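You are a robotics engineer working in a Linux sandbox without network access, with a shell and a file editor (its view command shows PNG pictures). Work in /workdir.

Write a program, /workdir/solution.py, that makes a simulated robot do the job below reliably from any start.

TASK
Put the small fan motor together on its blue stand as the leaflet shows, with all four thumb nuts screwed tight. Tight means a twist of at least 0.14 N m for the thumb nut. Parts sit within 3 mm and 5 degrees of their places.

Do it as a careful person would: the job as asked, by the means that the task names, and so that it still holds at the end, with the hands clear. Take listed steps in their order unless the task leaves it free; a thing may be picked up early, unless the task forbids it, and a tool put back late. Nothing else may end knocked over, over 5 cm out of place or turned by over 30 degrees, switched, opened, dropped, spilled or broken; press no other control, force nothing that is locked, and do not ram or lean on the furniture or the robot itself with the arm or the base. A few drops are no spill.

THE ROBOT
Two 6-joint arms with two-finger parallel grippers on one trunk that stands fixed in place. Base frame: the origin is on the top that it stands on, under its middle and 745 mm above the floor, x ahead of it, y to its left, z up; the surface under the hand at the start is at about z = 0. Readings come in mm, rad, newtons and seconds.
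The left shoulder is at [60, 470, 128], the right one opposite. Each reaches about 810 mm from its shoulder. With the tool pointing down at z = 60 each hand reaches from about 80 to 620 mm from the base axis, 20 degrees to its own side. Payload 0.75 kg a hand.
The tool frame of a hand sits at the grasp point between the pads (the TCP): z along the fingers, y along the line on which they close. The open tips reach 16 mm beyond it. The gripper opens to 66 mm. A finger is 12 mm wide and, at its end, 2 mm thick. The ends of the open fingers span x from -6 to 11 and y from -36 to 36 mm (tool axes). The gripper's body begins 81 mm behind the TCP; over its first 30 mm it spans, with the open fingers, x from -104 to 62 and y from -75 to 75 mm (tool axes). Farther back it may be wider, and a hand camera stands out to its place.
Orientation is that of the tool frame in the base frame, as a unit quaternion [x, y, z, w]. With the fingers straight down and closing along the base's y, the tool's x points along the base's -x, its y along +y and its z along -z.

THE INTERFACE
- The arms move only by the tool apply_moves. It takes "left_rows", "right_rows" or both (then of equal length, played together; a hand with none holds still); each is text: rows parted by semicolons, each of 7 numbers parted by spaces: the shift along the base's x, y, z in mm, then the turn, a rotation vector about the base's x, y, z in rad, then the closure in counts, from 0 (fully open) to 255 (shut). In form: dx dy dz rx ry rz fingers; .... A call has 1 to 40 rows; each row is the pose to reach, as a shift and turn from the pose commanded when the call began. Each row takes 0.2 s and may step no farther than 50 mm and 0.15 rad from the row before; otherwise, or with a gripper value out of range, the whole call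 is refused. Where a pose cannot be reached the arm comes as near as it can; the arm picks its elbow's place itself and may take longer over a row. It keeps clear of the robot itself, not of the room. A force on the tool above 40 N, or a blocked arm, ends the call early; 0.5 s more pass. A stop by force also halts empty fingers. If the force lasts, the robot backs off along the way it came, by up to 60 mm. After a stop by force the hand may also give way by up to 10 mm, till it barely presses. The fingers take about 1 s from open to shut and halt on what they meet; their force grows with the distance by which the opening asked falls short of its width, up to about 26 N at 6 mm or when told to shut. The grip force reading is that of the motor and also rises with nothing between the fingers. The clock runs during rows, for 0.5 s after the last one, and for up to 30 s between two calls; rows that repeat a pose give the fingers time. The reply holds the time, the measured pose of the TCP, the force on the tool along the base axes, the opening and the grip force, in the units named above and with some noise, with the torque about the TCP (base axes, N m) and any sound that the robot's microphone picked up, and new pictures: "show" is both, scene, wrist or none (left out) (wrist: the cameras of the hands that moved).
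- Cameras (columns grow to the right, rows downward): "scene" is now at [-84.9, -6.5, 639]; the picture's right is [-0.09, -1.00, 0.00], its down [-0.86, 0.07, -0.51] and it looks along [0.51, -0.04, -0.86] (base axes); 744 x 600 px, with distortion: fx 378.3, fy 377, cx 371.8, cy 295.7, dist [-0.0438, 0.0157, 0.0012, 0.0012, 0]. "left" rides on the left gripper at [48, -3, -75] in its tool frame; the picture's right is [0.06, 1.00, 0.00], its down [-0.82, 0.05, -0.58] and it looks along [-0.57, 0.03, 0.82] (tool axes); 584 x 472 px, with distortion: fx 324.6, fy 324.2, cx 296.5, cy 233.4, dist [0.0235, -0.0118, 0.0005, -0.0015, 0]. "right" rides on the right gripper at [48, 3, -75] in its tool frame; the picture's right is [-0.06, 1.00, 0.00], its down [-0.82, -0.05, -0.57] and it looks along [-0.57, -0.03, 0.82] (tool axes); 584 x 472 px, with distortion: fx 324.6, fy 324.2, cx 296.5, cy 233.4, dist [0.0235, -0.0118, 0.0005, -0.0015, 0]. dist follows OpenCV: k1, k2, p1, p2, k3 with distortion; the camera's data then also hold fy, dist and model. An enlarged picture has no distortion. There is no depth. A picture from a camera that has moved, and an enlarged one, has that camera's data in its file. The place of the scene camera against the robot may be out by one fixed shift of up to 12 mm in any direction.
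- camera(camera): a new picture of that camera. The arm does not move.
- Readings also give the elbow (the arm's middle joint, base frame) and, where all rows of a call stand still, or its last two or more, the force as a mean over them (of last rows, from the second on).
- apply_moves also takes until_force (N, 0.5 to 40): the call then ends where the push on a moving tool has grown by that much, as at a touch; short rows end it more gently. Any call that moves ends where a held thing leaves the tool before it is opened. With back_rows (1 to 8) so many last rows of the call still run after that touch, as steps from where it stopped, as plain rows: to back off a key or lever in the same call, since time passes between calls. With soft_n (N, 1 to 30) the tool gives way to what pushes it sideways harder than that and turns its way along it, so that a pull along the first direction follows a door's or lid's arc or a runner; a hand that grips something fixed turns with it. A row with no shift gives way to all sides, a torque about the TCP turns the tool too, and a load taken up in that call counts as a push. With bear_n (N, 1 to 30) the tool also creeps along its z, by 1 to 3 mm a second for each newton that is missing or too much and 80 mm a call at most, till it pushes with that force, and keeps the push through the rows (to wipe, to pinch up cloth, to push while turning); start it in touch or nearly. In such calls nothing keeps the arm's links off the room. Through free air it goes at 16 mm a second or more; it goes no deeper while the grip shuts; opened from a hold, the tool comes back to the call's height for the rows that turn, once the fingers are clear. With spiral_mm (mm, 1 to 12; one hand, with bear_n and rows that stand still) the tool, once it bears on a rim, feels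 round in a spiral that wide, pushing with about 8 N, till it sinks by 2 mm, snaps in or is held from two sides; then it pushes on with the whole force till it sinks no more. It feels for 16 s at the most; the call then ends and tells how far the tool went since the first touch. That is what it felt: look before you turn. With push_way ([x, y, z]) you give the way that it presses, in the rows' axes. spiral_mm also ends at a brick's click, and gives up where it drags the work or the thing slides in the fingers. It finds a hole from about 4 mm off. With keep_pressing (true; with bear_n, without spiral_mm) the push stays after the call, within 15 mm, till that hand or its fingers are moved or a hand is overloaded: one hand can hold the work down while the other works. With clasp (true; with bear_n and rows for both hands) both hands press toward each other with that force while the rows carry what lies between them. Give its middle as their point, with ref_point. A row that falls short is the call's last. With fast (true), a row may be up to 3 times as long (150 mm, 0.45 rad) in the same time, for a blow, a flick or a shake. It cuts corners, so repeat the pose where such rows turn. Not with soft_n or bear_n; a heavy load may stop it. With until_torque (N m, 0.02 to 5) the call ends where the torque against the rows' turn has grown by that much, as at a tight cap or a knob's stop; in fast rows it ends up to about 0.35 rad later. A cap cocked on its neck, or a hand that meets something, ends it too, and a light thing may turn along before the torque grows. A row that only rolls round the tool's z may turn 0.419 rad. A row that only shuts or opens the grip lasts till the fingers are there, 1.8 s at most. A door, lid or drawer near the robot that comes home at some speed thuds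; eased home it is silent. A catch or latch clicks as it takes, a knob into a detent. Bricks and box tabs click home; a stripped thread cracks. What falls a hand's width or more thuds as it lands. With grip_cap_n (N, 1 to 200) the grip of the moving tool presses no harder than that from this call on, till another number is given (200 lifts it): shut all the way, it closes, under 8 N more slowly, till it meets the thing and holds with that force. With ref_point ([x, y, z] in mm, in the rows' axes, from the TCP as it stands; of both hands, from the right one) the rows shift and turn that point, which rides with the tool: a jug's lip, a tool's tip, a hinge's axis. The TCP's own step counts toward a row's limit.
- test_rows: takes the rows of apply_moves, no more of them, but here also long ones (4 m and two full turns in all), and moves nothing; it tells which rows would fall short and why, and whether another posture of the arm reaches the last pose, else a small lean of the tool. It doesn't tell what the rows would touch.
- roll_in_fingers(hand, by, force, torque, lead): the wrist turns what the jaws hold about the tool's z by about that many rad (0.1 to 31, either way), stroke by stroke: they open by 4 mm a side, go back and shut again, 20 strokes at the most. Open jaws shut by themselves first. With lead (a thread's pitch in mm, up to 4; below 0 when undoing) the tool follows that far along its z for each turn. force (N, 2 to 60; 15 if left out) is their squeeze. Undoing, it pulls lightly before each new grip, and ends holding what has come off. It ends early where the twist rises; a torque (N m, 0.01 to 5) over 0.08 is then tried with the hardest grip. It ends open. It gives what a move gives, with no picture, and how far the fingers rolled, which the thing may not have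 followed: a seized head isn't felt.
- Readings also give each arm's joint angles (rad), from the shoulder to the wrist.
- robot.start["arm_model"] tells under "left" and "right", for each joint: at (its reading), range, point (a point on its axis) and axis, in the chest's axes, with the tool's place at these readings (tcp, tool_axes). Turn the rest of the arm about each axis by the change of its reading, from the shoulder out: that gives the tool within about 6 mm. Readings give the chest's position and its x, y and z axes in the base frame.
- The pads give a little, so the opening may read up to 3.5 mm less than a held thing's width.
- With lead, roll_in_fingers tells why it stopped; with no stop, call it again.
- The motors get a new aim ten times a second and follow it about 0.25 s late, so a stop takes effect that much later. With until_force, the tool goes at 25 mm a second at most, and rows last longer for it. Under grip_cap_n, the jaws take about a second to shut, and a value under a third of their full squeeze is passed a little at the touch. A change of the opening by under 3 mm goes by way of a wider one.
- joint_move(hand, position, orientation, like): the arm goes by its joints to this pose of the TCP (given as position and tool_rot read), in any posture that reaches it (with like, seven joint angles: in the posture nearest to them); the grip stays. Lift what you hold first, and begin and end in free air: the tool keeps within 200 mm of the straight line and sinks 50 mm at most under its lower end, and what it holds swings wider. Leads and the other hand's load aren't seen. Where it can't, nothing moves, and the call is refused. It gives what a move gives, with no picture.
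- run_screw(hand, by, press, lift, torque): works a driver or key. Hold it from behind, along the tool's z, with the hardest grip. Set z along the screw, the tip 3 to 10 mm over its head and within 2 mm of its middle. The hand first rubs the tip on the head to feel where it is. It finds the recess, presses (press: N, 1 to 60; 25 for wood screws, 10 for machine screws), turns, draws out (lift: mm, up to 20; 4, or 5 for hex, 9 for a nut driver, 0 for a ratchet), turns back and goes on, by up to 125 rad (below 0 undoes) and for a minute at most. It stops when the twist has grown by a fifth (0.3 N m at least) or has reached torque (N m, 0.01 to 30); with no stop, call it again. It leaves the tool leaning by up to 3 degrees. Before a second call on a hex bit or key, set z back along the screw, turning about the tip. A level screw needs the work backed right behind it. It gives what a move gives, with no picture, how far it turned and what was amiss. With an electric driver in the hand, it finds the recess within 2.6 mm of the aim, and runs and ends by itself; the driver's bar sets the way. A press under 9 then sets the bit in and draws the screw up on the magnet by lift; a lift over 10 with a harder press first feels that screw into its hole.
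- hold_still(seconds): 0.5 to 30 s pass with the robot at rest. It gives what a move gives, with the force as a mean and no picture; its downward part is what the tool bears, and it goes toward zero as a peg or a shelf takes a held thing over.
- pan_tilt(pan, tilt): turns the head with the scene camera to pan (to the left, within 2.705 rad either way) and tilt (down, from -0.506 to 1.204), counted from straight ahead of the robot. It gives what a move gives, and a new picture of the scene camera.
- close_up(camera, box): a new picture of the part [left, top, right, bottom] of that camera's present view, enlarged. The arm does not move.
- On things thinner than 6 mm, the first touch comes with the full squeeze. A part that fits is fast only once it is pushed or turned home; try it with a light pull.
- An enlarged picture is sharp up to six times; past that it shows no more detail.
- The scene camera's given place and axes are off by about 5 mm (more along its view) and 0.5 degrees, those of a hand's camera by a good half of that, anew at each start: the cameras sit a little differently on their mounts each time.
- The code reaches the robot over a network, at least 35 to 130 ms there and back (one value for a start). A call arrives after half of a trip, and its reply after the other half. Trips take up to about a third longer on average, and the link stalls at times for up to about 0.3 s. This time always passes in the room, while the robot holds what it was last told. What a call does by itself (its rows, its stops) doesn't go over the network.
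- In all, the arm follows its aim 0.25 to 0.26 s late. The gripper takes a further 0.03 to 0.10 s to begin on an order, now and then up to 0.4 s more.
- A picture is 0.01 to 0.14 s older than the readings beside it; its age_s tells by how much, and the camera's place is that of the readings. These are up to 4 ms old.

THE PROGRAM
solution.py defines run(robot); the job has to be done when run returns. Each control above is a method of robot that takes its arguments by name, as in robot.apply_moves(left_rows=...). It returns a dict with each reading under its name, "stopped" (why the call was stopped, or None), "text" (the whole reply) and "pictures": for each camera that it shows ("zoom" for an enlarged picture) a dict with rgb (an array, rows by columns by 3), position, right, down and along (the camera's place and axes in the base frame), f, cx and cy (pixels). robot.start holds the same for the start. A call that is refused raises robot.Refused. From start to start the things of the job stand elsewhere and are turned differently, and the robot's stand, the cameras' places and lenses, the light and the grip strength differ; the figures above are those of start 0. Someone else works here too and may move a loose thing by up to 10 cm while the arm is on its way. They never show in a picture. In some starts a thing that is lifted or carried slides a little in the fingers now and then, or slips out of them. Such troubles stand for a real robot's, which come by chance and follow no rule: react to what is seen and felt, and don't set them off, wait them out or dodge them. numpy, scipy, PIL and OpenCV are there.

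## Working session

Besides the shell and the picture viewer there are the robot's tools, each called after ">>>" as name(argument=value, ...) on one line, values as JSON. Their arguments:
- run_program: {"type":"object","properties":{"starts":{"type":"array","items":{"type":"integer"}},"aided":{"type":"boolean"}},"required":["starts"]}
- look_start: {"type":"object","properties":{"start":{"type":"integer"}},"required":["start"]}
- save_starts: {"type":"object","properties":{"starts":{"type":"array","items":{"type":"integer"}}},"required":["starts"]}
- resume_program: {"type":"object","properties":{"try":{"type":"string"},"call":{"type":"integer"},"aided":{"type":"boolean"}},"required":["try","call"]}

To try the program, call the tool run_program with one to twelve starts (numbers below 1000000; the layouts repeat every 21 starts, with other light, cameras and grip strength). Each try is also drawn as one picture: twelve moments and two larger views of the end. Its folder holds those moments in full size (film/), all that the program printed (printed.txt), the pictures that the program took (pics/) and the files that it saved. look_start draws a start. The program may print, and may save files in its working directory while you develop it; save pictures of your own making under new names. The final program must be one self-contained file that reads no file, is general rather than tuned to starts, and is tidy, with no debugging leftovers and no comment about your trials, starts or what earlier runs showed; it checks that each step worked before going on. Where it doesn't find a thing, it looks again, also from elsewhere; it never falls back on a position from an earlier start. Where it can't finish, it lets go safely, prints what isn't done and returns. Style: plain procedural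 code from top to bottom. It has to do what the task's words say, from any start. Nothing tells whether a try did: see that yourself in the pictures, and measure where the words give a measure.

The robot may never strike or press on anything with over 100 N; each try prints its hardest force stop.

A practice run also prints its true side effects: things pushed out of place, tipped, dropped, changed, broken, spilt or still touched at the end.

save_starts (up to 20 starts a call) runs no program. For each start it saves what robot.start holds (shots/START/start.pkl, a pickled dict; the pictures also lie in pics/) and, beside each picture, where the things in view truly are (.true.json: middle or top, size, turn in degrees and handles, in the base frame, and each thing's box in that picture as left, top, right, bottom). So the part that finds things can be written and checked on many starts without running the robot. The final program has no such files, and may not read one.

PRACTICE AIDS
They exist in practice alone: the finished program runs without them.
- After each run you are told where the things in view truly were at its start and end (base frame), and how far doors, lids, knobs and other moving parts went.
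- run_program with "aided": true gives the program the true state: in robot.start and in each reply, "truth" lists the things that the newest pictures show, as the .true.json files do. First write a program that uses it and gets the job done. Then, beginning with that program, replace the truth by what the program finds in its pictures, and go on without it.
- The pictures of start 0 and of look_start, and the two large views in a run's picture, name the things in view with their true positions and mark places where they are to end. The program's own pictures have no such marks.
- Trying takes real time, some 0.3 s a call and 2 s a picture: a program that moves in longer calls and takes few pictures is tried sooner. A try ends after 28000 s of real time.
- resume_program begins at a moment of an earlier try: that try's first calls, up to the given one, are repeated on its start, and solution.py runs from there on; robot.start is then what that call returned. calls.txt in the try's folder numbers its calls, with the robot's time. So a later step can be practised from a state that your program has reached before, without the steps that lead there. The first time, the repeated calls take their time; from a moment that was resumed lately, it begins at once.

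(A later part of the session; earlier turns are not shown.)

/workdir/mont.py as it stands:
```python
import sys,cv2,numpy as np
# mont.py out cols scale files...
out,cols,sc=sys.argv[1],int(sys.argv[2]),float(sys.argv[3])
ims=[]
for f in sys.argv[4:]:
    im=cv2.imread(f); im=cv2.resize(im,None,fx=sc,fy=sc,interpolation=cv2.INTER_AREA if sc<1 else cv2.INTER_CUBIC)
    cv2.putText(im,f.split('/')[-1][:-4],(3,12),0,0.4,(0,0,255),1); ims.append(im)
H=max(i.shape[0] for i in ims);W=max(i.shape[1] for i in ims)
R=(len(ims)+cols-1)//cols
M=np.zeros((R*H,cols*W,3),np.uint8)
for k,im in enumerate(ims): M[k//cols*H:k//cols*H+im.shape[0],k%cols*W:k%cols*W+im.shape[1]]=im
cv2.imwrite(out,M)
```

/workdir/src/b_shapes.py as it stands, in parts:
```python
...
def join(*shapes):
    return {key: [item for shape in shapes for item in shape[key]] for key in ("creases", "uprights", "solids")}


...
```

View /workdir/start0/pics/000_scene.png

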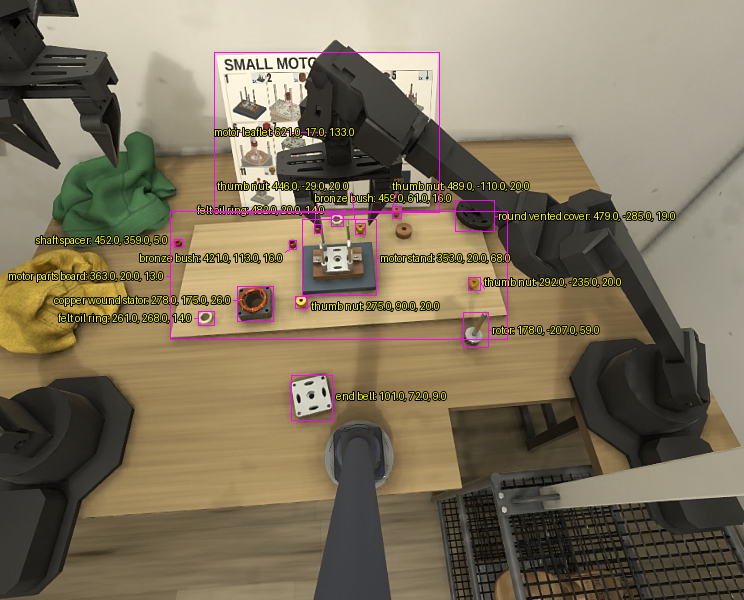

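```bash
cd /workdir && cat > dev/lay.py <<'E'
import json,glob
KIND={'bronze bush':'bush','felt oil ring':'ring','copper wound stator':'stator','rotor':'rotor','shaft spacer':'spacer','end bell':'bell','round vented cover':'cover','thumb nut':'nut'}
def things(s):
    out={}
    for f in sorted(glob.glob('/workdir/shots/%d/pics/*.true.json'%s)):
        for t in json.load(open(f))['things']: out[(t['name'],tuple(t['centre']))]=t
    return list(out.values())
if __name__=='__main__':
    for s in range(21):
        T=things(s)
        print(s,' '.join('%s(%d,%d%s)'%(KIND.get(t['name'],t['name'].split()[-1])[:4],t['centre'][0],t['centre'][1],(',t%d'%t['tilt'] if t['tilt']>1 else '')+(',y%d'%t['yaw'] if 'leaf' in t['name'] else '')) for t in sorted(T,key=lambda t:t['name']) if 'board' not in t['name']))
E
python3 dev/lay.py; python3 - <<'E'
import sys;sys.path.insert(0,'/workdir/dev')
from lay import *
for s in (0,21,1,22):
    print(s,[(t['name'][:6],t['centre'],t['yaw']) for t in sorted(things(s),key=lambda t:t['name'])][:5])
E
```

```text
0 bush(421,113) bush(459,61) stat(278,175) bell(101,72) ring(482,20) ring(261,268) leaf(621,17,y-93) stan(353,20) roto(178,-207) cove(479,-285,t10) spac(452,359) nut(275,90) nut(489,-110) nut(292,-235) nut(446,-29)
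1 bush(514,309,t90) bush(261,-80) stat(393,401,t13) bell(482,401,t10) ring(349,176) ring(245,-16) leaf(630,193,y-90) stan(353,70) roto(193,93) cove(243,-218,t13) spac(257,369) nut(321,-200) nut(423,-210) nut(179,164) nut(379,-153)
2 bush(471,-70) bush(442,-150) stat(154,331) bell(209,203,t11) ring(401,188) ring(333,-84) leaf(627,38,y-91) stan(353,20) roto(188,-15) cove(433,-287,t6) spac(481,29) nut(446,24) nut(269,-17) nut(410,-120) nut(139,37)
3 bush(169,96) bush(141,18) stat(421,250) bell(509,282,t11) ring(169,155) ring(441,-84) leaf(616,3,y-91) stan(353,20) roto(268,102) cove(403,-210) spac(287,355) nut(261,-267) nut(383,-130) nut(483,92) nut(360,-81)
4 bush(229,35) bush(321,285) stat(350,-67) bell(320,406,t10) ring(479,254) ring(458,37) leaf(615,91,y-89) stan(353,70) roto(475,150) cove(510,-215,t8) spac(181,209) nut(334,-220) nut(195,-124) nut(264,148) nut(282,-99)
5 bush(169,144) bush(281,307) stat(371,435) bell(249,194) ring(245,-4) ring(364,195) leaf(622,29,y-93) stan(353,70) roto(462,26) cove(330,-249,t11) spac(208,365) nut(164,-133) nut(418,-279) nut(485,118) nut(160,-56)
6 bush(460,91) bush(178,361) stat(374,166) bell(218,217,t11) ring(171,-59) ring(413,406) leaf(619,-30,y-88) stan(353,20) roto(403,-157) cove(335,-287) spac(242,11) nut(444,-66) nut(476,-237) nut(182,29) nut(486,42)
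7 bush(177,214) bush(386,411) stat(549,288) bell(396,318,t11) ring(248,140) ring(180,170) leaf(616,0,y-89) stan(353,20) roto(181,-83) cove(406,-243) spac(264,39) nut(216,-115,t74) nut(170,-231) nut(246,-221) nut(321,-265)
0 [('bronze', [421.0, 113.0, 16.0], 125.0), ('bronze', [459.0, 61.0, 16.0], 116.0), ('copper', [278.0, 175.0, 26.0], 3.0), ('end be', [101.0, 72.0, 9.0], 11.0), ('felt o', [482.0, 20.0, 14.0], -1.0)]
21 [('bronze', [421.0, 113.0, 16.0], 125.0), ('bronze', [459.0, 61.0, 16.0], 116.0), ('copper', [278.0, 175.0, 26.0], 3.0), ('end be', [101.0, 72.0, 9.0], 11.0), ('felt o', [482.0, 20.0, 14.0], -1.0)]
1 [('bronze', [514.0, 309.0, 7.0], 89.0), ('bronze', [261.0, -80.0, 16.0], 45.0), ('copper', [393.0, 401.0, 22.0], -170.0), ('end be', [482.0, 401.0, 14.0], -101.0), ('felt o', [349.0, 176.0, 14.0], -47.0)]
22 [('bronze', [514.0, 309.0, 7.0], 89.0), ('bronze', [261.0, -80.0, 16.0], 45.0), ('copper', [393.0, 401.0, 22.0], -170.0), ('end be', [482.0, 401.0, 14.0], -101.0), ('felt o', [349.0, 176.0, 14.0], -47.0)]Traceback (most recent call last):
  File "/workdir/dev/lay.py", line 11, in <module>
    print(s,' '.join('%s(%d,%d%s)'%(KIND.get(t['name'],t['name'].split()[-1])[:4],t['centre'][0],t['centre'][1],(',t%d'%t['tilt'] if t['tilt']>1 else '')+(',y%d'%t['yaw'] if 'leaf' in t['name'] else '')) for t in sorted(T,key=lambda t:t['name']) if 'board' not in t['name']))
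            ~~~~~~~~^^^^^^^^^^^^^^^^^^^^^^^^^^^^^^^^^^^^^^^^^^^^^^^^^^^^^^^^^^^^^^^^^^^^^^^^^^^^^^^^^^^^^^^^^^^^^^^^^^^^^^^^^^^^^^^^^^^^^^^^^^^^^^^^^^^^^^^^^^^^^^^^^^^^^^^^^^^^^^^^^^^^^^^^^^^^^^^^^^^^^^^^^^^^^^^^^^^^^^^^^^^^^^^^^^^^^^^^^^^^^^^^^^^^^^^^^^^^^^^^^^^^^^^^^^^^^^
  File "/workdir/dev/lay.py", line 11, in <genexpr>
    print(s,' '.join('%s(%d,%d%s)'%(KIND.get(t['name'],t['name'].split()[-1])[:4],t['centre'][0],t['centre'][1],(',t%d'%t['tilt'] if t['tilt']>1 else '')+(',y%d'%t['yaw'] if 'leaf' in t['name'] else '')) for t in sorted(T,key=lambda t:t['name']) if 'board' not in t['name']))
                                                                                                                                     ~^^^^^^^^
KeyError: 'tilt'
```

```bash
cd /workdir && python3 - <<'E'
import sys;sys.path.insert(0,'/workdir/dev')
from lay import *
for s in range(21):
    for t in things(s):
        if 'tilt' not in t: print(s,t)
E
sed -i "s/if t\['tilt'\]>1/if t.get('tilt',0)>1/" dev/lay.py; python3 dev/lay.py | tail -13
```

```text
8 {'name': 'yellow t-shirt', 'centre': [311.0, 558.0, 32.0], 'corners': [[212.0, 586.0, 20.0], [321.0, 433.0, 5.0], [432.0, 538.0, 10.0], [266.0, 647.0, 44.0]], 'top_z': 92.0, 'own_corners': [[290.0, 615.0, 1.0], [337.0, 565.0, 1.0], [301.0, 452.0, 4.0], [275.0, 530.0, 1.0]], 'lies_open': 0.18, 'neck': [278.0, 543.0, 59.0], 'box': [112, 248, 219, 326]}
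16 {'name': 'yellow t-shirt', 'centre': [261.0, 608.0, 32.0], 'corners': [[162.0, 636.0, 20.0], [271.0, 483.0, 5.0], [383.0, 587.0, 10.0], [216.0, 697.0, 44.0]], 'top_z': 92.0, 'own_corners': [[240.0, 665.0, 1.0], [287.0, 615.0, 1.0], [251.0, 502.0, 4.0], [225.0, 580.0, 1.0]], 'lies_open': 0.18, 'neck': [228.0, 593.0, 59.0], 'box': [34, 233, 154, 321]}
17 {'name': 'yellow t-shirt', 'centre': [311.0, 608.0, 32.0], 'corners': [[212.0, 636.0, 20.0], [321.0, 483.0, 5.0], [433.0, 587.0, 10.0], [266.0, 697.0, 44.0]], 'top_z': 92.0, 'own_corners': [[290.0, 665.0, 1.0], [337.0, 615.0, 1.0], [301.0, 502.0, 4.0], [275.0, 580.0, 1.0]], 'lies_open': 0.18, 'neck': [278.0, 593.0, 59.0], 'box': [70, 200, 181, 283]}
17 {'name': 'green shorts', 'centre': [601.0, 564.0, 31.0], 'corners': [[461.0, 637.0, 6.0], [503.0, 455.0, 2.0], [716.0, 493.0, 67.0], [668.0, 681.0, 21.0]], 'top_z': 110.0, 'own_corners': [[638.0, 533.0, 1.0], [675.0, 630.0, 2.0], [484.0, 630.0, 2.0], [559.0, 511.0, 2.0]], 'lies_open': 0.22, 'neck': [500.0, 478.0, 1.0], 'box': [123, 104, 222, 201]}
20 {'name': 'green shorts', 'centre': [600.0, 565.0, 31.0], 'corners': [[461.0, 637.0, 6.0], [503.0, 455.0, 2.0], [716.0, 493.0, 67.0], [667.0, 681.0, 21.0]], 'top_z': 110.0, 'own_corners': [[638.0, 534.0, 1.0], [675.0, 631.0, 2.0], [484.0, 630.0, 2.0], [559.0, 511.0, 2.0]], 'lies_open': 0.22, 'neck': [500.0, 478.0, 1.0], 'box': [148, 84, 262, 186]}
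8 bush(176,260) bush(178,153) stat(216,89,t17) bell(409,416) ring(432,281) ring(242,-21) stan(353,20) roto(469,20) cove(259,-180) spac(550,336) nut(466,128) nut(316,129) nut(347,-94) nut(149,1) t-sh(311,558)
9 bush(189,-109) bush(352,-87) stat(464,144) bell(254,345) ring(183,217) ring(224,104,t41) leaf(622,44,y-90) stan(353,70) roto(471,-254) cove(440,-137) spac(454,303) nut(484,-63) nut(235,-9) nut(127,-25) nut(335,-261)
10 bush(186,121) bush(433,65) stat(403,197) bell(384,350,t11) ring(433,278) ring(330,174) leaf(623,10,y-89) stan(353,20) roto(277,-120) cove(452,-282) spac(230,80) nut(284,-248) nut(252,159) nut(322,-184) nut(165,-199)
11 bush(179,163) bush(233,238) stat(419,307) bell(242,389) ring(255,190) ring(246,-58) leaf(631,-15,y-89) stan(353,20) roto(231,49) cove(424,-308,t10) spac(399,199) nut(310,-272) nut(459,91) nut(285,-229) nut(176,-33)
12 bush(249,205) bush(434,88) stat(216,142,t17) bell(436,354,t10) ring(181,-105) ring(314,237) leaf(631,-26,y-90) stan(353,20) roto(239,50) cove(430,-280,t4) spac(472,136) nut(419,152) nut(139,-28) nut(114,-90) nut(471,-22)
13 bush(276,-30) bush(259,160) stat(408,203) bell(143,87) ring(452,-20) ring(469,106) leaf(627,31,y-89) stan(353,20) roto(448,-178) cove(470,-274) spac(385,316) nut(312,-97) nut(445,-65) nut(235,-256) nut(153,-46)
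14 bush(345,243) bush(456,188) stat(149,28) bell(473,371,t11) ring(266,307) ring(357,-33) leaf(617,78,y-91) stan(353,70) roto(343,-140) cove(475,-252,t8) spac(199,160) nut(260,4) nut(234,-38) nut(246,196) nut(105,-55)
15 bush(144,236) bush(193,107) stat(225,200) bell(381,371) ring(312,169) ring(413,278) leaf(572,151,y-89) stan(303,70) roto(141,-150) cove(303,-153) spac(203,427) nut(266,-237) nut(212,42) nut(95,-30) nut(280,-57)
16 bush(263,396,t90) bush(145,111) stat(536,352) bell(195,303) ring(329,186) ring(305,351) stan(303,70) roto(403,60) cove(319,-266,t8) spac(326,302) nut(122,147,t72) nut(425,-57) nut(214,74) nut(224,-151) t-sh(261,608)
17 bush(310,210) bush(106,52) stat(242,183) bell(360,443) ring(357,339) ring(360,187) shor(601,564) stan(353,70) roto(450,-140) cove(337,-242,t12) spac(253,409) nut(378,-65) nut(428,-217) nut(263,51) nut(267,3) t-sh(311,608)
18 bush(188,-233) bush(389,287) stat(201,33,t2) bell(267,227) ring(422,337,t33) ring(591,251) leaf(622,3,y-92) stan(353,20) roto(506,-271) cove(332,-162) spac(238,292) nut(400,-328) nut(426,-76) nut(394,154) nut(437,-148)
19 bush(434,236) bush(368,-28) stat(546,346) bell(260,286) ring(356,245) ring(237,386,t34) leaf(611,76,y-90) stan(353,70) roto(431,-129) cove(396,-257,t10) spac(220,189,t56) nut(544,-232) nut(195,30) nut(269,-218) nut(244,96)
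20 bush(457,348) bush(327,264) stat(258,448) bell(443,207) ring(313,-38) ring(478,107) shor(600,565) stan(353,70) roto(443,-201) cove(156,-109) spac(188,107) nut(278,-208) nut(367,-204) nut(259,114) nut(235,23)
```

```bash
cd /workdir && cut -c1-170 runs/014_start0/printed.txt | tail -32; cut -c1-170 runs/012_start0/printed.txt | sed -n 5,32p; python3 mont.py view/m.png 3 0.5 runs/014_start0/d034_stand.jpg runs/014_start0/d038_stand.jpg runs/014_start0/d041_done.jpg runs/014_start0/d010_stand.jpg runs/014_start0/d013_stand.jpg runs/014_start0/d007_done.jpg
```

```text
   stroke [ 0.9  -0.03 94.99] [-0.02  0.22] -6.0 lag [-0. 22.  4.  1.  5. -4.] F [0.7, -0.2, 4.5] w 24.5
  see in 0.67 moved [ 0.05 -0.05 -0.01] axis [-0.03  0.48] in hand [ 4.36  0.1  16.48] [-13.41  -1.71]
  see done 0.72 moved [ 0.75 -0.05 -0.91] axis [-0.35  0.45] in hand [12.26  1.24 44.98] [-13.28  -2.04]
ring DONE [ 0.78 -0.09 95.09  1.  ] [([353.0, 21.0, 110.0], 0, -5.0), ([353.0, 20.0, 52.0], 0, 0.0)]
  see table 0.76 moved [ 1.39 -0.22  4.29] axis [ 3.4  -9.35] in hand [ 5.34 -1.7  52.68] [-19.91 -10.01]
    steady 1 [-0.75 -0.05] [ 0.31 -1.02  0.14]
at grasp [ 0.96 -0.74  1.39]
   shut w 23.2 gf 26.5 F [-1.1, 0.1, 2.8] M [0.15, -0.15, -0.04] t 569.4 []
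  see up 0.70 moved [-0.49 -0.07 -0.19] axis [ 2.41 -9.94] in hand [ 7.97  0.06 20.59] [-18.72  -0.12]
   over [ -1.67   1.01 167.34] [-0.11 -0.53] 0.0 lag [ 0. 15. -4. -0.  8. -3.] F [0.8, 3.0, 1.1] w 23.2
   hover [  0.02  -0.5  145.44] [-0.06 -0.03] -0.1 lag [-2. -6. -6. -2.  8. -4.] F [2.8, 3.0, 0.9] w 23.2
   relaxed [  0.41   0.6  151.33] [-0.22 -0.36] -0.2 lag [-0.  1.  1.  0.  1. -2.] F [0.8, 1.4, 0.0] w 23.2
  stand 0.31 [-0.55 -0.32 -0.67]
  see hover 0.69 moved [-0.02  0.    0.  ] axis [-0.19 -0.34] in hand [ 7.96  0.08 20.58] [-18.74  -0.14]
    steady 3 [0.35 0.02] [ 0.65 -0.54  0.2 ]
   stroke [  0.17   0.51 137.85] [0.5  0.63] -0.3 lag [ -0.  22. -13.  -2.   7.  -1.] F [-0.6, -1.4, -0.6] w 23.2
   hover [ -1.39  -1.34 119.95] [0.5  0.54] 0.2 lag [ -1. -16.   1.   0.  -4.   0.] F [4.2, 6.8, 1.1] w 23.2
  stand 0.38 [-0.65 -0.   -0.7 ]
  see hover 0.67 moved [-0.02  0.01 -0.01] axis [0.58 0.62] in hand [ 7.96  0.09 20.6 ] [-18.81  -0.22]
    steady 2 [0.06 0.31] [ 0.39 -0.22 -0.23]
   stroke [ -0.27  -0.45 112.34] [0.64 1.11] 0.0 lag [-3. 10.  0.  3. -7. -4.] F [-2.9, -5.4, -1.5] w 23.2
   hover [ -0.74  -1.06 110.44] [0.45 0.62] 0.0 lag [ -2. -19.   9.   3.  -9.  -3.] F [5.0, 7.5, 0.4] w 23.2
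  stand 0.45 [-0.46  0.72 -0.93]
  see hover 0.62 moved [ 0.02  0.08 -0.1 ] axis [0.42 0.18] in hand [ 7.91  0.07 20.72] [-18.39  -0.2 ]
    steady 6 [ 0.33 -0.24] [-0.2  -0.31 -0.09]
   stroke [  0.05  -0.03 104.64] [0.5 0.1] 0.1 lag [-1. 17. -2. -1. -0.  1.] F [-1.5, -2.1, -0.8] w 23.2
   down [ 0.07 -0.25 95.93] [-0.    0.28] 0.2 lag [  2. -15.  15.  -1. -10.  -2.] F [3.7, 5.5, 3.4] w 23.2
   stroke [ 0.22 -0.1  95.73] [-0.08  0.03] 0.1 lag [ 3. 23.  7. -2. -2. -1.] F [-2.8, -6.2, 5.9] w 23.2
  see in 0.57 moved [-0.06 -0.04  0.01] axis [0.14 0.19] in hand [ 7.96  0.13 20.7 ] [-18.55  -0.42]
  see done 0.59 moved [-0.02 -0.23 -0.02] axis [-0.08  0.32] in hand [16.46  0.03 47.22] [-18.51  -0.23]
cover DONE [-0.01 -0.3  95.98  1.  ] [([353.0, 20.0, 118.0], 0, 0.0)]
saved s4 time 641.5
    steady [-0.12  0.76] [-0.52 -0.65  0.07] [-8.16  4.03  7.83]
    steady [ 0.14 -0.6 ] [-0.88 -0.7  -0.05] [ 5.64 -3.43 -5.21]
    steady [ 0.26 -0.94] [-0.91 -0.85 -0.18] [  8.44  -5.55 -10.34]
    steady [0.06 0.87] [-0.2  -0.76 -0.33] [-11.33   3.69   2.05]
    steady [0.42 0.31] [-0.57 -0.77  0.08] [-8.65 -0.6   8.2 ]
    steady [0.05 0.17] [-0.56 -0.7   0.07] [-2.83  0.53  3.23]
at grasp [ 0.62 -0.73  3.15]
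   shut w 13.2 gf 26.0 F [-1.9, 2.1, 2.7] M [-0.09, -0.03, 0.03] t 108.7 []
  see up 0.81 moved [-0.33  0.3  -0.14] axis [-1.4   0.84] in hand [ 6.55 -0.04 15.28] [-31.77   0.21]
stand left 0.81 [-0.04 -0.31 -0.1 ] [-0.04  0.02 -0.01]
   100 [  0.91   0.82 101.02] [-0.53 -0.11] 129.8 lag [-1. 15.  4.  2.  2. 11.] F [0.1, -1.0, 1.3] w 13.2
   80 [ 0.63  0.73 82.3 ] [-0.51 -0.21] 129.8 lag [ 3. 16.  7.  2. -4. 12.] F [-0.6, 0.0, 2.6] w 13.2
   60 [ 0.39  0.17 62.79] [-0.66 -0.23] 129.7 lag [ 1. 16.  8.  6. -4. 10.] F [0.6, -0.6, 2.2] w 13.2
   45 [ 1.52  1.23 47.6 ] [-0.82 -0.18] 129.9 lag [-2. 17.  4. 15. -1.  1.] F [0.2, -0.2, 1.4] w 13.2
   relaxed [ 0.19  0.56 44.01] [-0.3  -0.66] 129.5 lag [ 0. -1.  1. -0. -2.  8.] F [1.0, -1.3, -0.1] w 13.2
0.6745236328985451 [0.28 0.43 0.01]
  see hover 0.40 moved [-0.16  0.25  0.2 ] axis [-0.59 -0.26] in hand [ 6.68  0.01 14.95] [-31.36   0.28]
    steady [ 0.67 -1.1 ] [-0.84  0.25  0.85] [-6.03 -6.5  30.17]
    steady [-0.73 -0.68] [-0.33  0.35 -0.13] [ 7.44 -1.73  2.32]
    steady [0.13 0.29] [-0.05  0.05 -0.27] [-2.18  1.28  6.24]
    steady [-0.65 -0.31] [-0.24  0.22 -0.35] [ 6.25 -0.1   0.42]
    steady [-0.27 -0.2 ] [-0.14  0.02 -0.55] [ 2.84 -0.4  -1.21]
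    steady [0.43 0.33] [-0.02 -0.14 -0.34] [-4.84  0.81  5.13]
    steady [-0.49  0.66] [ 0.14  0.1  -0.3 ] [ 3.44  4.41 -3.51]
    steady [0.6  0.87] [ 0.19 -0.17 -0.39] [-7.35  3.15  4.99]
    steady [-0.17 -0.49] [-0.24  0.17 -0.18] [ 2.05 -1.97  4.66]
    steady [0.49 0.57] [ 0.02 -0.14 -0.32] [-5.9   1.88  6.59]
   stroke [ 0.44  0.58 37.01] [-0.   -0.13] 130.6 lag [-0. 17. -0.  3.  1. -1.] F [-0.4, 1.2, 2.5] w 13.2
```

View /workdir/view/m.png

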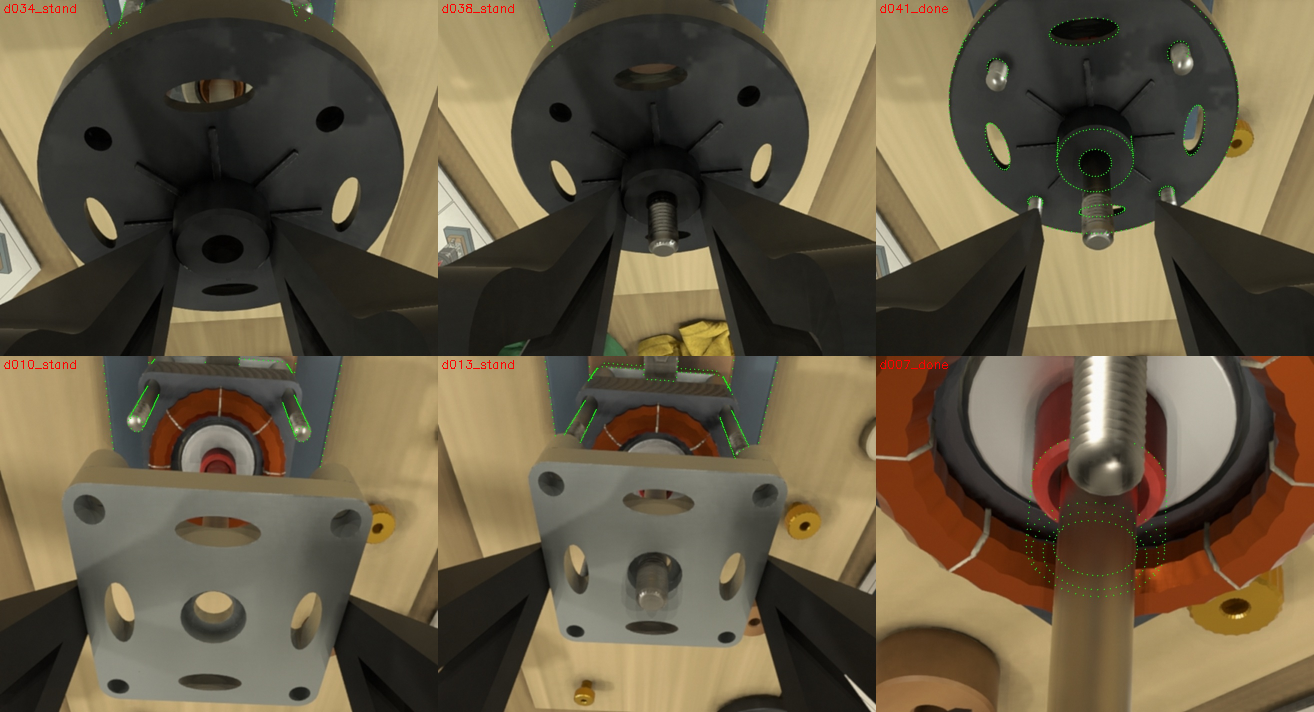

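```bash
cd /workdir && sed -n '/^def run/,$p' runs/013_start0/solution.py | cut -c1-220; sed -n '/^def run/,$p' runs/014_start0/solution.py | cut -c1-220; grep -v steady runs/013_start0/printed.txt | cut -c1-150 | tail -32; sed -n '/^def run/,$p' runs/017_start0/solution.py | cut -c1-260
```

```text
def run(robot):
    cell=xload(robot,'/workdir/runs/012_start0/s1.pkl');h='left';S=cell['stand']
    K=xpick(cell,h,'stator',xfind(cell,'stator'),-87*DEG,10,17,(3.45,0,10),66,20,45)
    xput(cell,h,'stator',K,-90,[111],51,20,42,yaw=1,zin=125);park(cell,h);xsave(cell,'s2')
    h='right'
    K=xpick(cell,h,'rotor',xfind(cell,'rotor'),60*DEG,20,100,(3.45,0,10),40,59,65,z=220,back=35)
    xput(cell,h,'rotor',K,59,[54],34,59,65,zin=125,zt=250);park(cell,h);xsave(cell,'s3')
def run(robot):
    cell=xload(robot,'/workdir/runs/013_start0/s3.pkl');h='left';S=cell['stand']
    K=xpick(cell,h,'spacer',xfind(cell,'spacer'),-15*DEG,35,6.5,(4.5,0,13),30,5,14)
    xput(cell,h,'spacer',K,-45,[152],88,5,14,zin=170,zt=200)
    K=xpick(cell,h,'bell',xfind(cell,'bell'),-79*DEG,10,14,(3.45,0,13),66,12,45)
    xput(cell,h,'bell',K,-90,[152,118],78,12,42,yaw=1,zin=165,zt=200)
    K=xpick(cell,h,'bush',xfind(cell,'bush',1),-45*DEG,15,10,(3.45,0,12),30,7,14)
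    xput(cell,h,'bush',K,-50,[152,98],92,7,14,zin=170,zt=200)
    K=xpick(cell,h,'ring',xfind(cell,'ring',0),-45*DEG,15,6.5,(3.45,0,13),42,5,20)
    xput(cell,h,'ring',K,-50,[106],96,5,20,zin=170,zt=200);park(cell,h)
    h='right'
    K=xpick(cell,h,'cover',shifted(xfind(cell,'cover'),4*EZ),18*DEG,20,20,(3.45,0,13),44,13,55,z=220,back=35)
    xput(cell,h,'cover',K,90,[140,118,108],96,13,55,yaw=1,zin=165,zt=210);park(cell,h);xsave(cell,'s4')
  see table 0.81 moved [-0.03  0.03 -0.32] axis [-0.06  0.02] in hand [ 2.45 -0.61 33.96] [-9.97  0.08]
at grasp [ 0.3  -0.25  0.29]
   shut w 58.0 gf 26.0 F [-1.2, 3.2, 2.6] M [-0.12, 0.02, 0.03] t 243.1 []
  see up 0.81 moved [-0.03 -0.15  0.  ] axis [-0.58  0.69] in hand [ 3.03 -0.07  7.25] [-8.96 -0.7 ]
   over [ -0.35   1.25 126.06] [-0.04 -0.15] -0.1 lag [ 3.  3.  6. -0. -6. -1.] F [1.7, -2.3, -1.7] w 58.0
   hover [ -0.66   1.04 117.56] [-0.05 -0.16] -0.3 lag [ 2. 14.  1.  5. -1.  3.] F [0.5, -0.8, -2.1] w 58.0
   relaxed [ -0.61   1.47 114.  ] [ 0.27 -0.64] -0.3 lag [-0. -2. -3.  1. -0.  2.] F [-0.4, 0.3, -4.3] w 57.7
  stand 0.62 [-0.07 -0.51 -0.06]
  see hover 0.82 moved [ 0.02 -0.05 -3.02] axis [1.11 0.53] in hand [ 3.42  0.   10.25] [-7.79  0.12]
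   stroke [ -0.41  -0.31 106.88] [1.12 0.53] -0.5 lag [-1. 18. -6.  1.  2. -0.] F [-2.6, 3.1, -3.6] w 57.7
   down [ 0.01 -0.21 53.45] [0.06 0.09] 0.1 lag [ 3. 13. 13. -5. -9.  2.] F [0.9, -0.1, -1.5] w 57.7
   stroke [-0.25  0.22 50.87] [-0.02  0.01] 0.1 lag [ 2. 25.  5. -3. -0.  1.] F [-0.4, 1.8, 5.8] w 57.7
  see in 0.66 moved [-0.02  0.08  0.08] axis [-0.07 -0.07] in hand [ 3.49 -0.02 10.15] [-7.87  0.07]
  see done 0.68 moved [-0.37  0.25 -0.23] axis [-0.07  0.06] in hand [ 8.3  -1.46 41.16] [-7.89  0.43]
stator DONE [-0.35  0.23 50.77  1.  ] [([353.0, 20.0, 77.0], 0, 0.0)]
saved s2 time 288.7
  see table 0.66 moved [ 0.65  0.89 -0.13] axis [-0.16 -0.26] in hand [15.83 -0.89 83.87] [-18.93  -0.2 ]
at grasp [-0.18  0.59 -0.56]
   shut w 7.5 gf 26.0 F [0.0, -1.3, 3.2] M [-0.1, 0.02, 0.02] t 302.5 []
  see up 0.64 moved [ 0.03 -0.49 -0.12] axis [-1.93 -2.98] in hand [15.51 -0.07 48.51] [-16.61   0.17]
   over [  0.43   1.24 124.21] [-0.24 -0.25] 100.3 lag [ -3.  21. -31.   3.  20.   2.] F [-3.1, -6.5, -4.0] w 7.5
   hover [-0.66 -0.17 53.13] [0.59 0.26] 99.8 lag [  0. -20.  -2.  -4.   7.   3.] F [4.2, 8.0, 0.4] w 7.5
   relaxed [-1.08  1.08 57.32] [0.29 0.02] 100.2 lag [ 0. -2. -3. -2.  4.  2.] F [2.9, 5.2, 0.1] w 7.5
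  stand 0.72 [-0.44  0.08 -0.68]
  see hover 0.68 moved [ 0.05  0.05 -1.09] axis [0.97 1.18] in hand [15.76 -0.1  49.57] [-17.89   0.18]
   stroke [-0.55  0.35 51.17] [1.14 1.64] 100.1 lag [ 0. 17.  9.  2. -2. -1.] F [-2.4, -2.7, 3.4] w 7.5
   down [ 0.15 -0.12 32.82] [-0.08  0.21] 100.1 lag [  1. -14.  10.  -1.  -3.   5.] F [3.7, 6.2, 1.1] w 7.5
   stroke [ 0.54  0.38 32.72] [-0.28  0.1 ] 100.1 lag [ 0. 19.  6.  2.  2.  3.] F [-1.6, -5.2, 3.2] w 7.5
  see in 0.61 moved [-0.45 -0.59  0.35] axis [0.   0.33] in hand [16.34 -0.02 49.  ] [-18.21   0.05]
  see done 0.70 moved [0.27 1.21 0.69] axis [-1.14 -1.48] in hand [25.15 -0.64 74.2 ] [-16.6   0.4]
rotor DONE [ 1.44  2.74 34.72  1.  ] [([353.0, 21.0, 103.0], 0, 97.0)]
saved s3 time 351.1
def run(robot):
    var=int(os.getcwd().split('start')[-1])//21;t0=time.time()
    cell=xstart(robot,('right',));h='right';S=cell['stand'];xy=(24,-24) if var else (-24,-24)
    K=xpick(cell,h,'nut',xfind(cell,'nut',2),56*DEG,4 if var else 0,17.5,(0.5,0,(8,8,3)[var]),36,12,18)
    K=xput(cell,h,'nut',K,56,[117],116,12,18,xy=xy,zin=127,zt=185,release=False);print(time.time()-t0)
    arm=cell[h]
    def roll(to,w,step=.4,**kw):
        a=arm['aim'].copy();n=int(abs(to-a[5])/step)+1
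        play(cell,h,[a+np.eye(6)[5]*(to-a[5])*(k+1)/n for k in range(n)],w,**kw)
    def tell(s):
        r=cell['reading'];q=read_angles(cell,h);T=inv(S)@tool_pose(cell,h)
        print(s,'%.2f'%q[5],T[:3,3],'lag',np.round((arm['aim']-q-sag(h,q)-arm['bias'])*1000),'Mz',r[h+'_torque'][2],'w',opening(cell,h),r[h+'_finger_force'],extra(r))
    roll(2.7,0,.25);tell('first')
    stroke(cell,h,K,shifted(tool_pose(cell,h)@K,5*EZ))
    for k in range(22):
        set_fingers(cell,h,25,1);roll(-2.7,25);set_fingers(cell,h,0,2);roll(2.7,0);tell(k)
        if k%3==0: P=xsee(cell,h,'nut',frame(carry(S,[*xy,115-.68*k])),12,22,'roll',3,(.3,.3,5),.01);print((inv(S)@P)[:3,3],[t for t in xtruth(cell,'nut') if t[0][2]>50],'%.0f'%(time.time()-t0),cell['reading']['time'])
        a=arm['aim'].copy();a[1]+=.68/560;play(cell,h,[a])
        if abs(cell['reading'][h+'_torque'][2])>.12: break
    for k in range(2):
        set_fingers(cell,h,25,1);roll(-.3,25);set_fingers(cell,h,0,2);tell('grip');ask(cell,'camera',camera=h);print([t for t in xtruth(cell,'nut') if t[0][2]>50])
        for to in (-.28,-.26,-.24,-.2,-.1,.1,.4):
            roll(to,0,.05);tell(to)
        ask(cell,'camera',camera=h);print([t for t in xtruth(cell,'nut') if t[0][2]>50])
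    print(' '*3000)
```

```bash
cd /workdir && df -h . | tail -1; du -sh runs runs/014_start0/pics; ls runs/014_start0/pics | wc -l; ls runs/014_start0/pics | head -5; cat runs/014_start0/pics/$(ls runs/014_start0/pics | grep json | sed -n 8p) | cut -c1-600; python3 - <<'E'
import pickle
s=pickle.load(open('/workdir/shots/0/start.pkl','rb'));print(s.keys());print({k:(v if k!='rgb' else v.shape) for k,v in s['pictures']['scene'].items()});print([j['range'] for j in s['arm_model']['left']['joints']] if 'joints' in s['arm_model']['left'] else s['arm_model']['left'].keys())
E
```

```text
/dev/vda        252G  2.1G   80G   3% /
361M	runs
82
196_zoom.json
196_zoom.png
207_zoom.json
207_zoom.png
211_zoom.json
{"position": [83.2, 135.7, 119.0], "right": [0.953, 0.2994, -0.0466], "down": [0.2435, -0.6654, 0.7056], "along": [0.1803, -0.6838, -0.707], "f": 603.5, "cx": 298.5, "cy": 379.1, "age_s": 0.021}
dict_keys(['stopped', 'text', 'time', 'left_position', 'left_tool_rot', 'left_wrist_force', 'left_torque', 'left_gripper_width', 'left_finger_force', 'left_joint angles', 'left_elbow', 'right_position', 'right_tool_rot', 'right_wrist_force', 'right_torque', 'right_gripper_width', 'right_finger_force', 'right_joint angles', 'right_elbow', 'chest position', 'chest axes', 'head pan, tilt', 'pictures', 'arm_model'])
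{'position': array([-84.9,  -6.5, 639. ]), 'right': array([-0.0852, -0.9964,  0.    ]), 'down': array([-0.8569,  0.0733, -0.5103]), 'along': array([ 0.5084, -0.0435, -0.86  ]), 'f': 378.3, 'cx': 371.8, 'cy': 295.7, 'fy': 377.0, 'dist': array([-0.0438,  0.0157,  0.0012,  0.0012,  0.    ]), 'model': 'radial', 'age_s': 0.033, 'rgb': (600, 744, 3)}
dict_keys(['at', 'range', 'point', 'axis', 'slides', 'tcp', 'tool_axes'])
```

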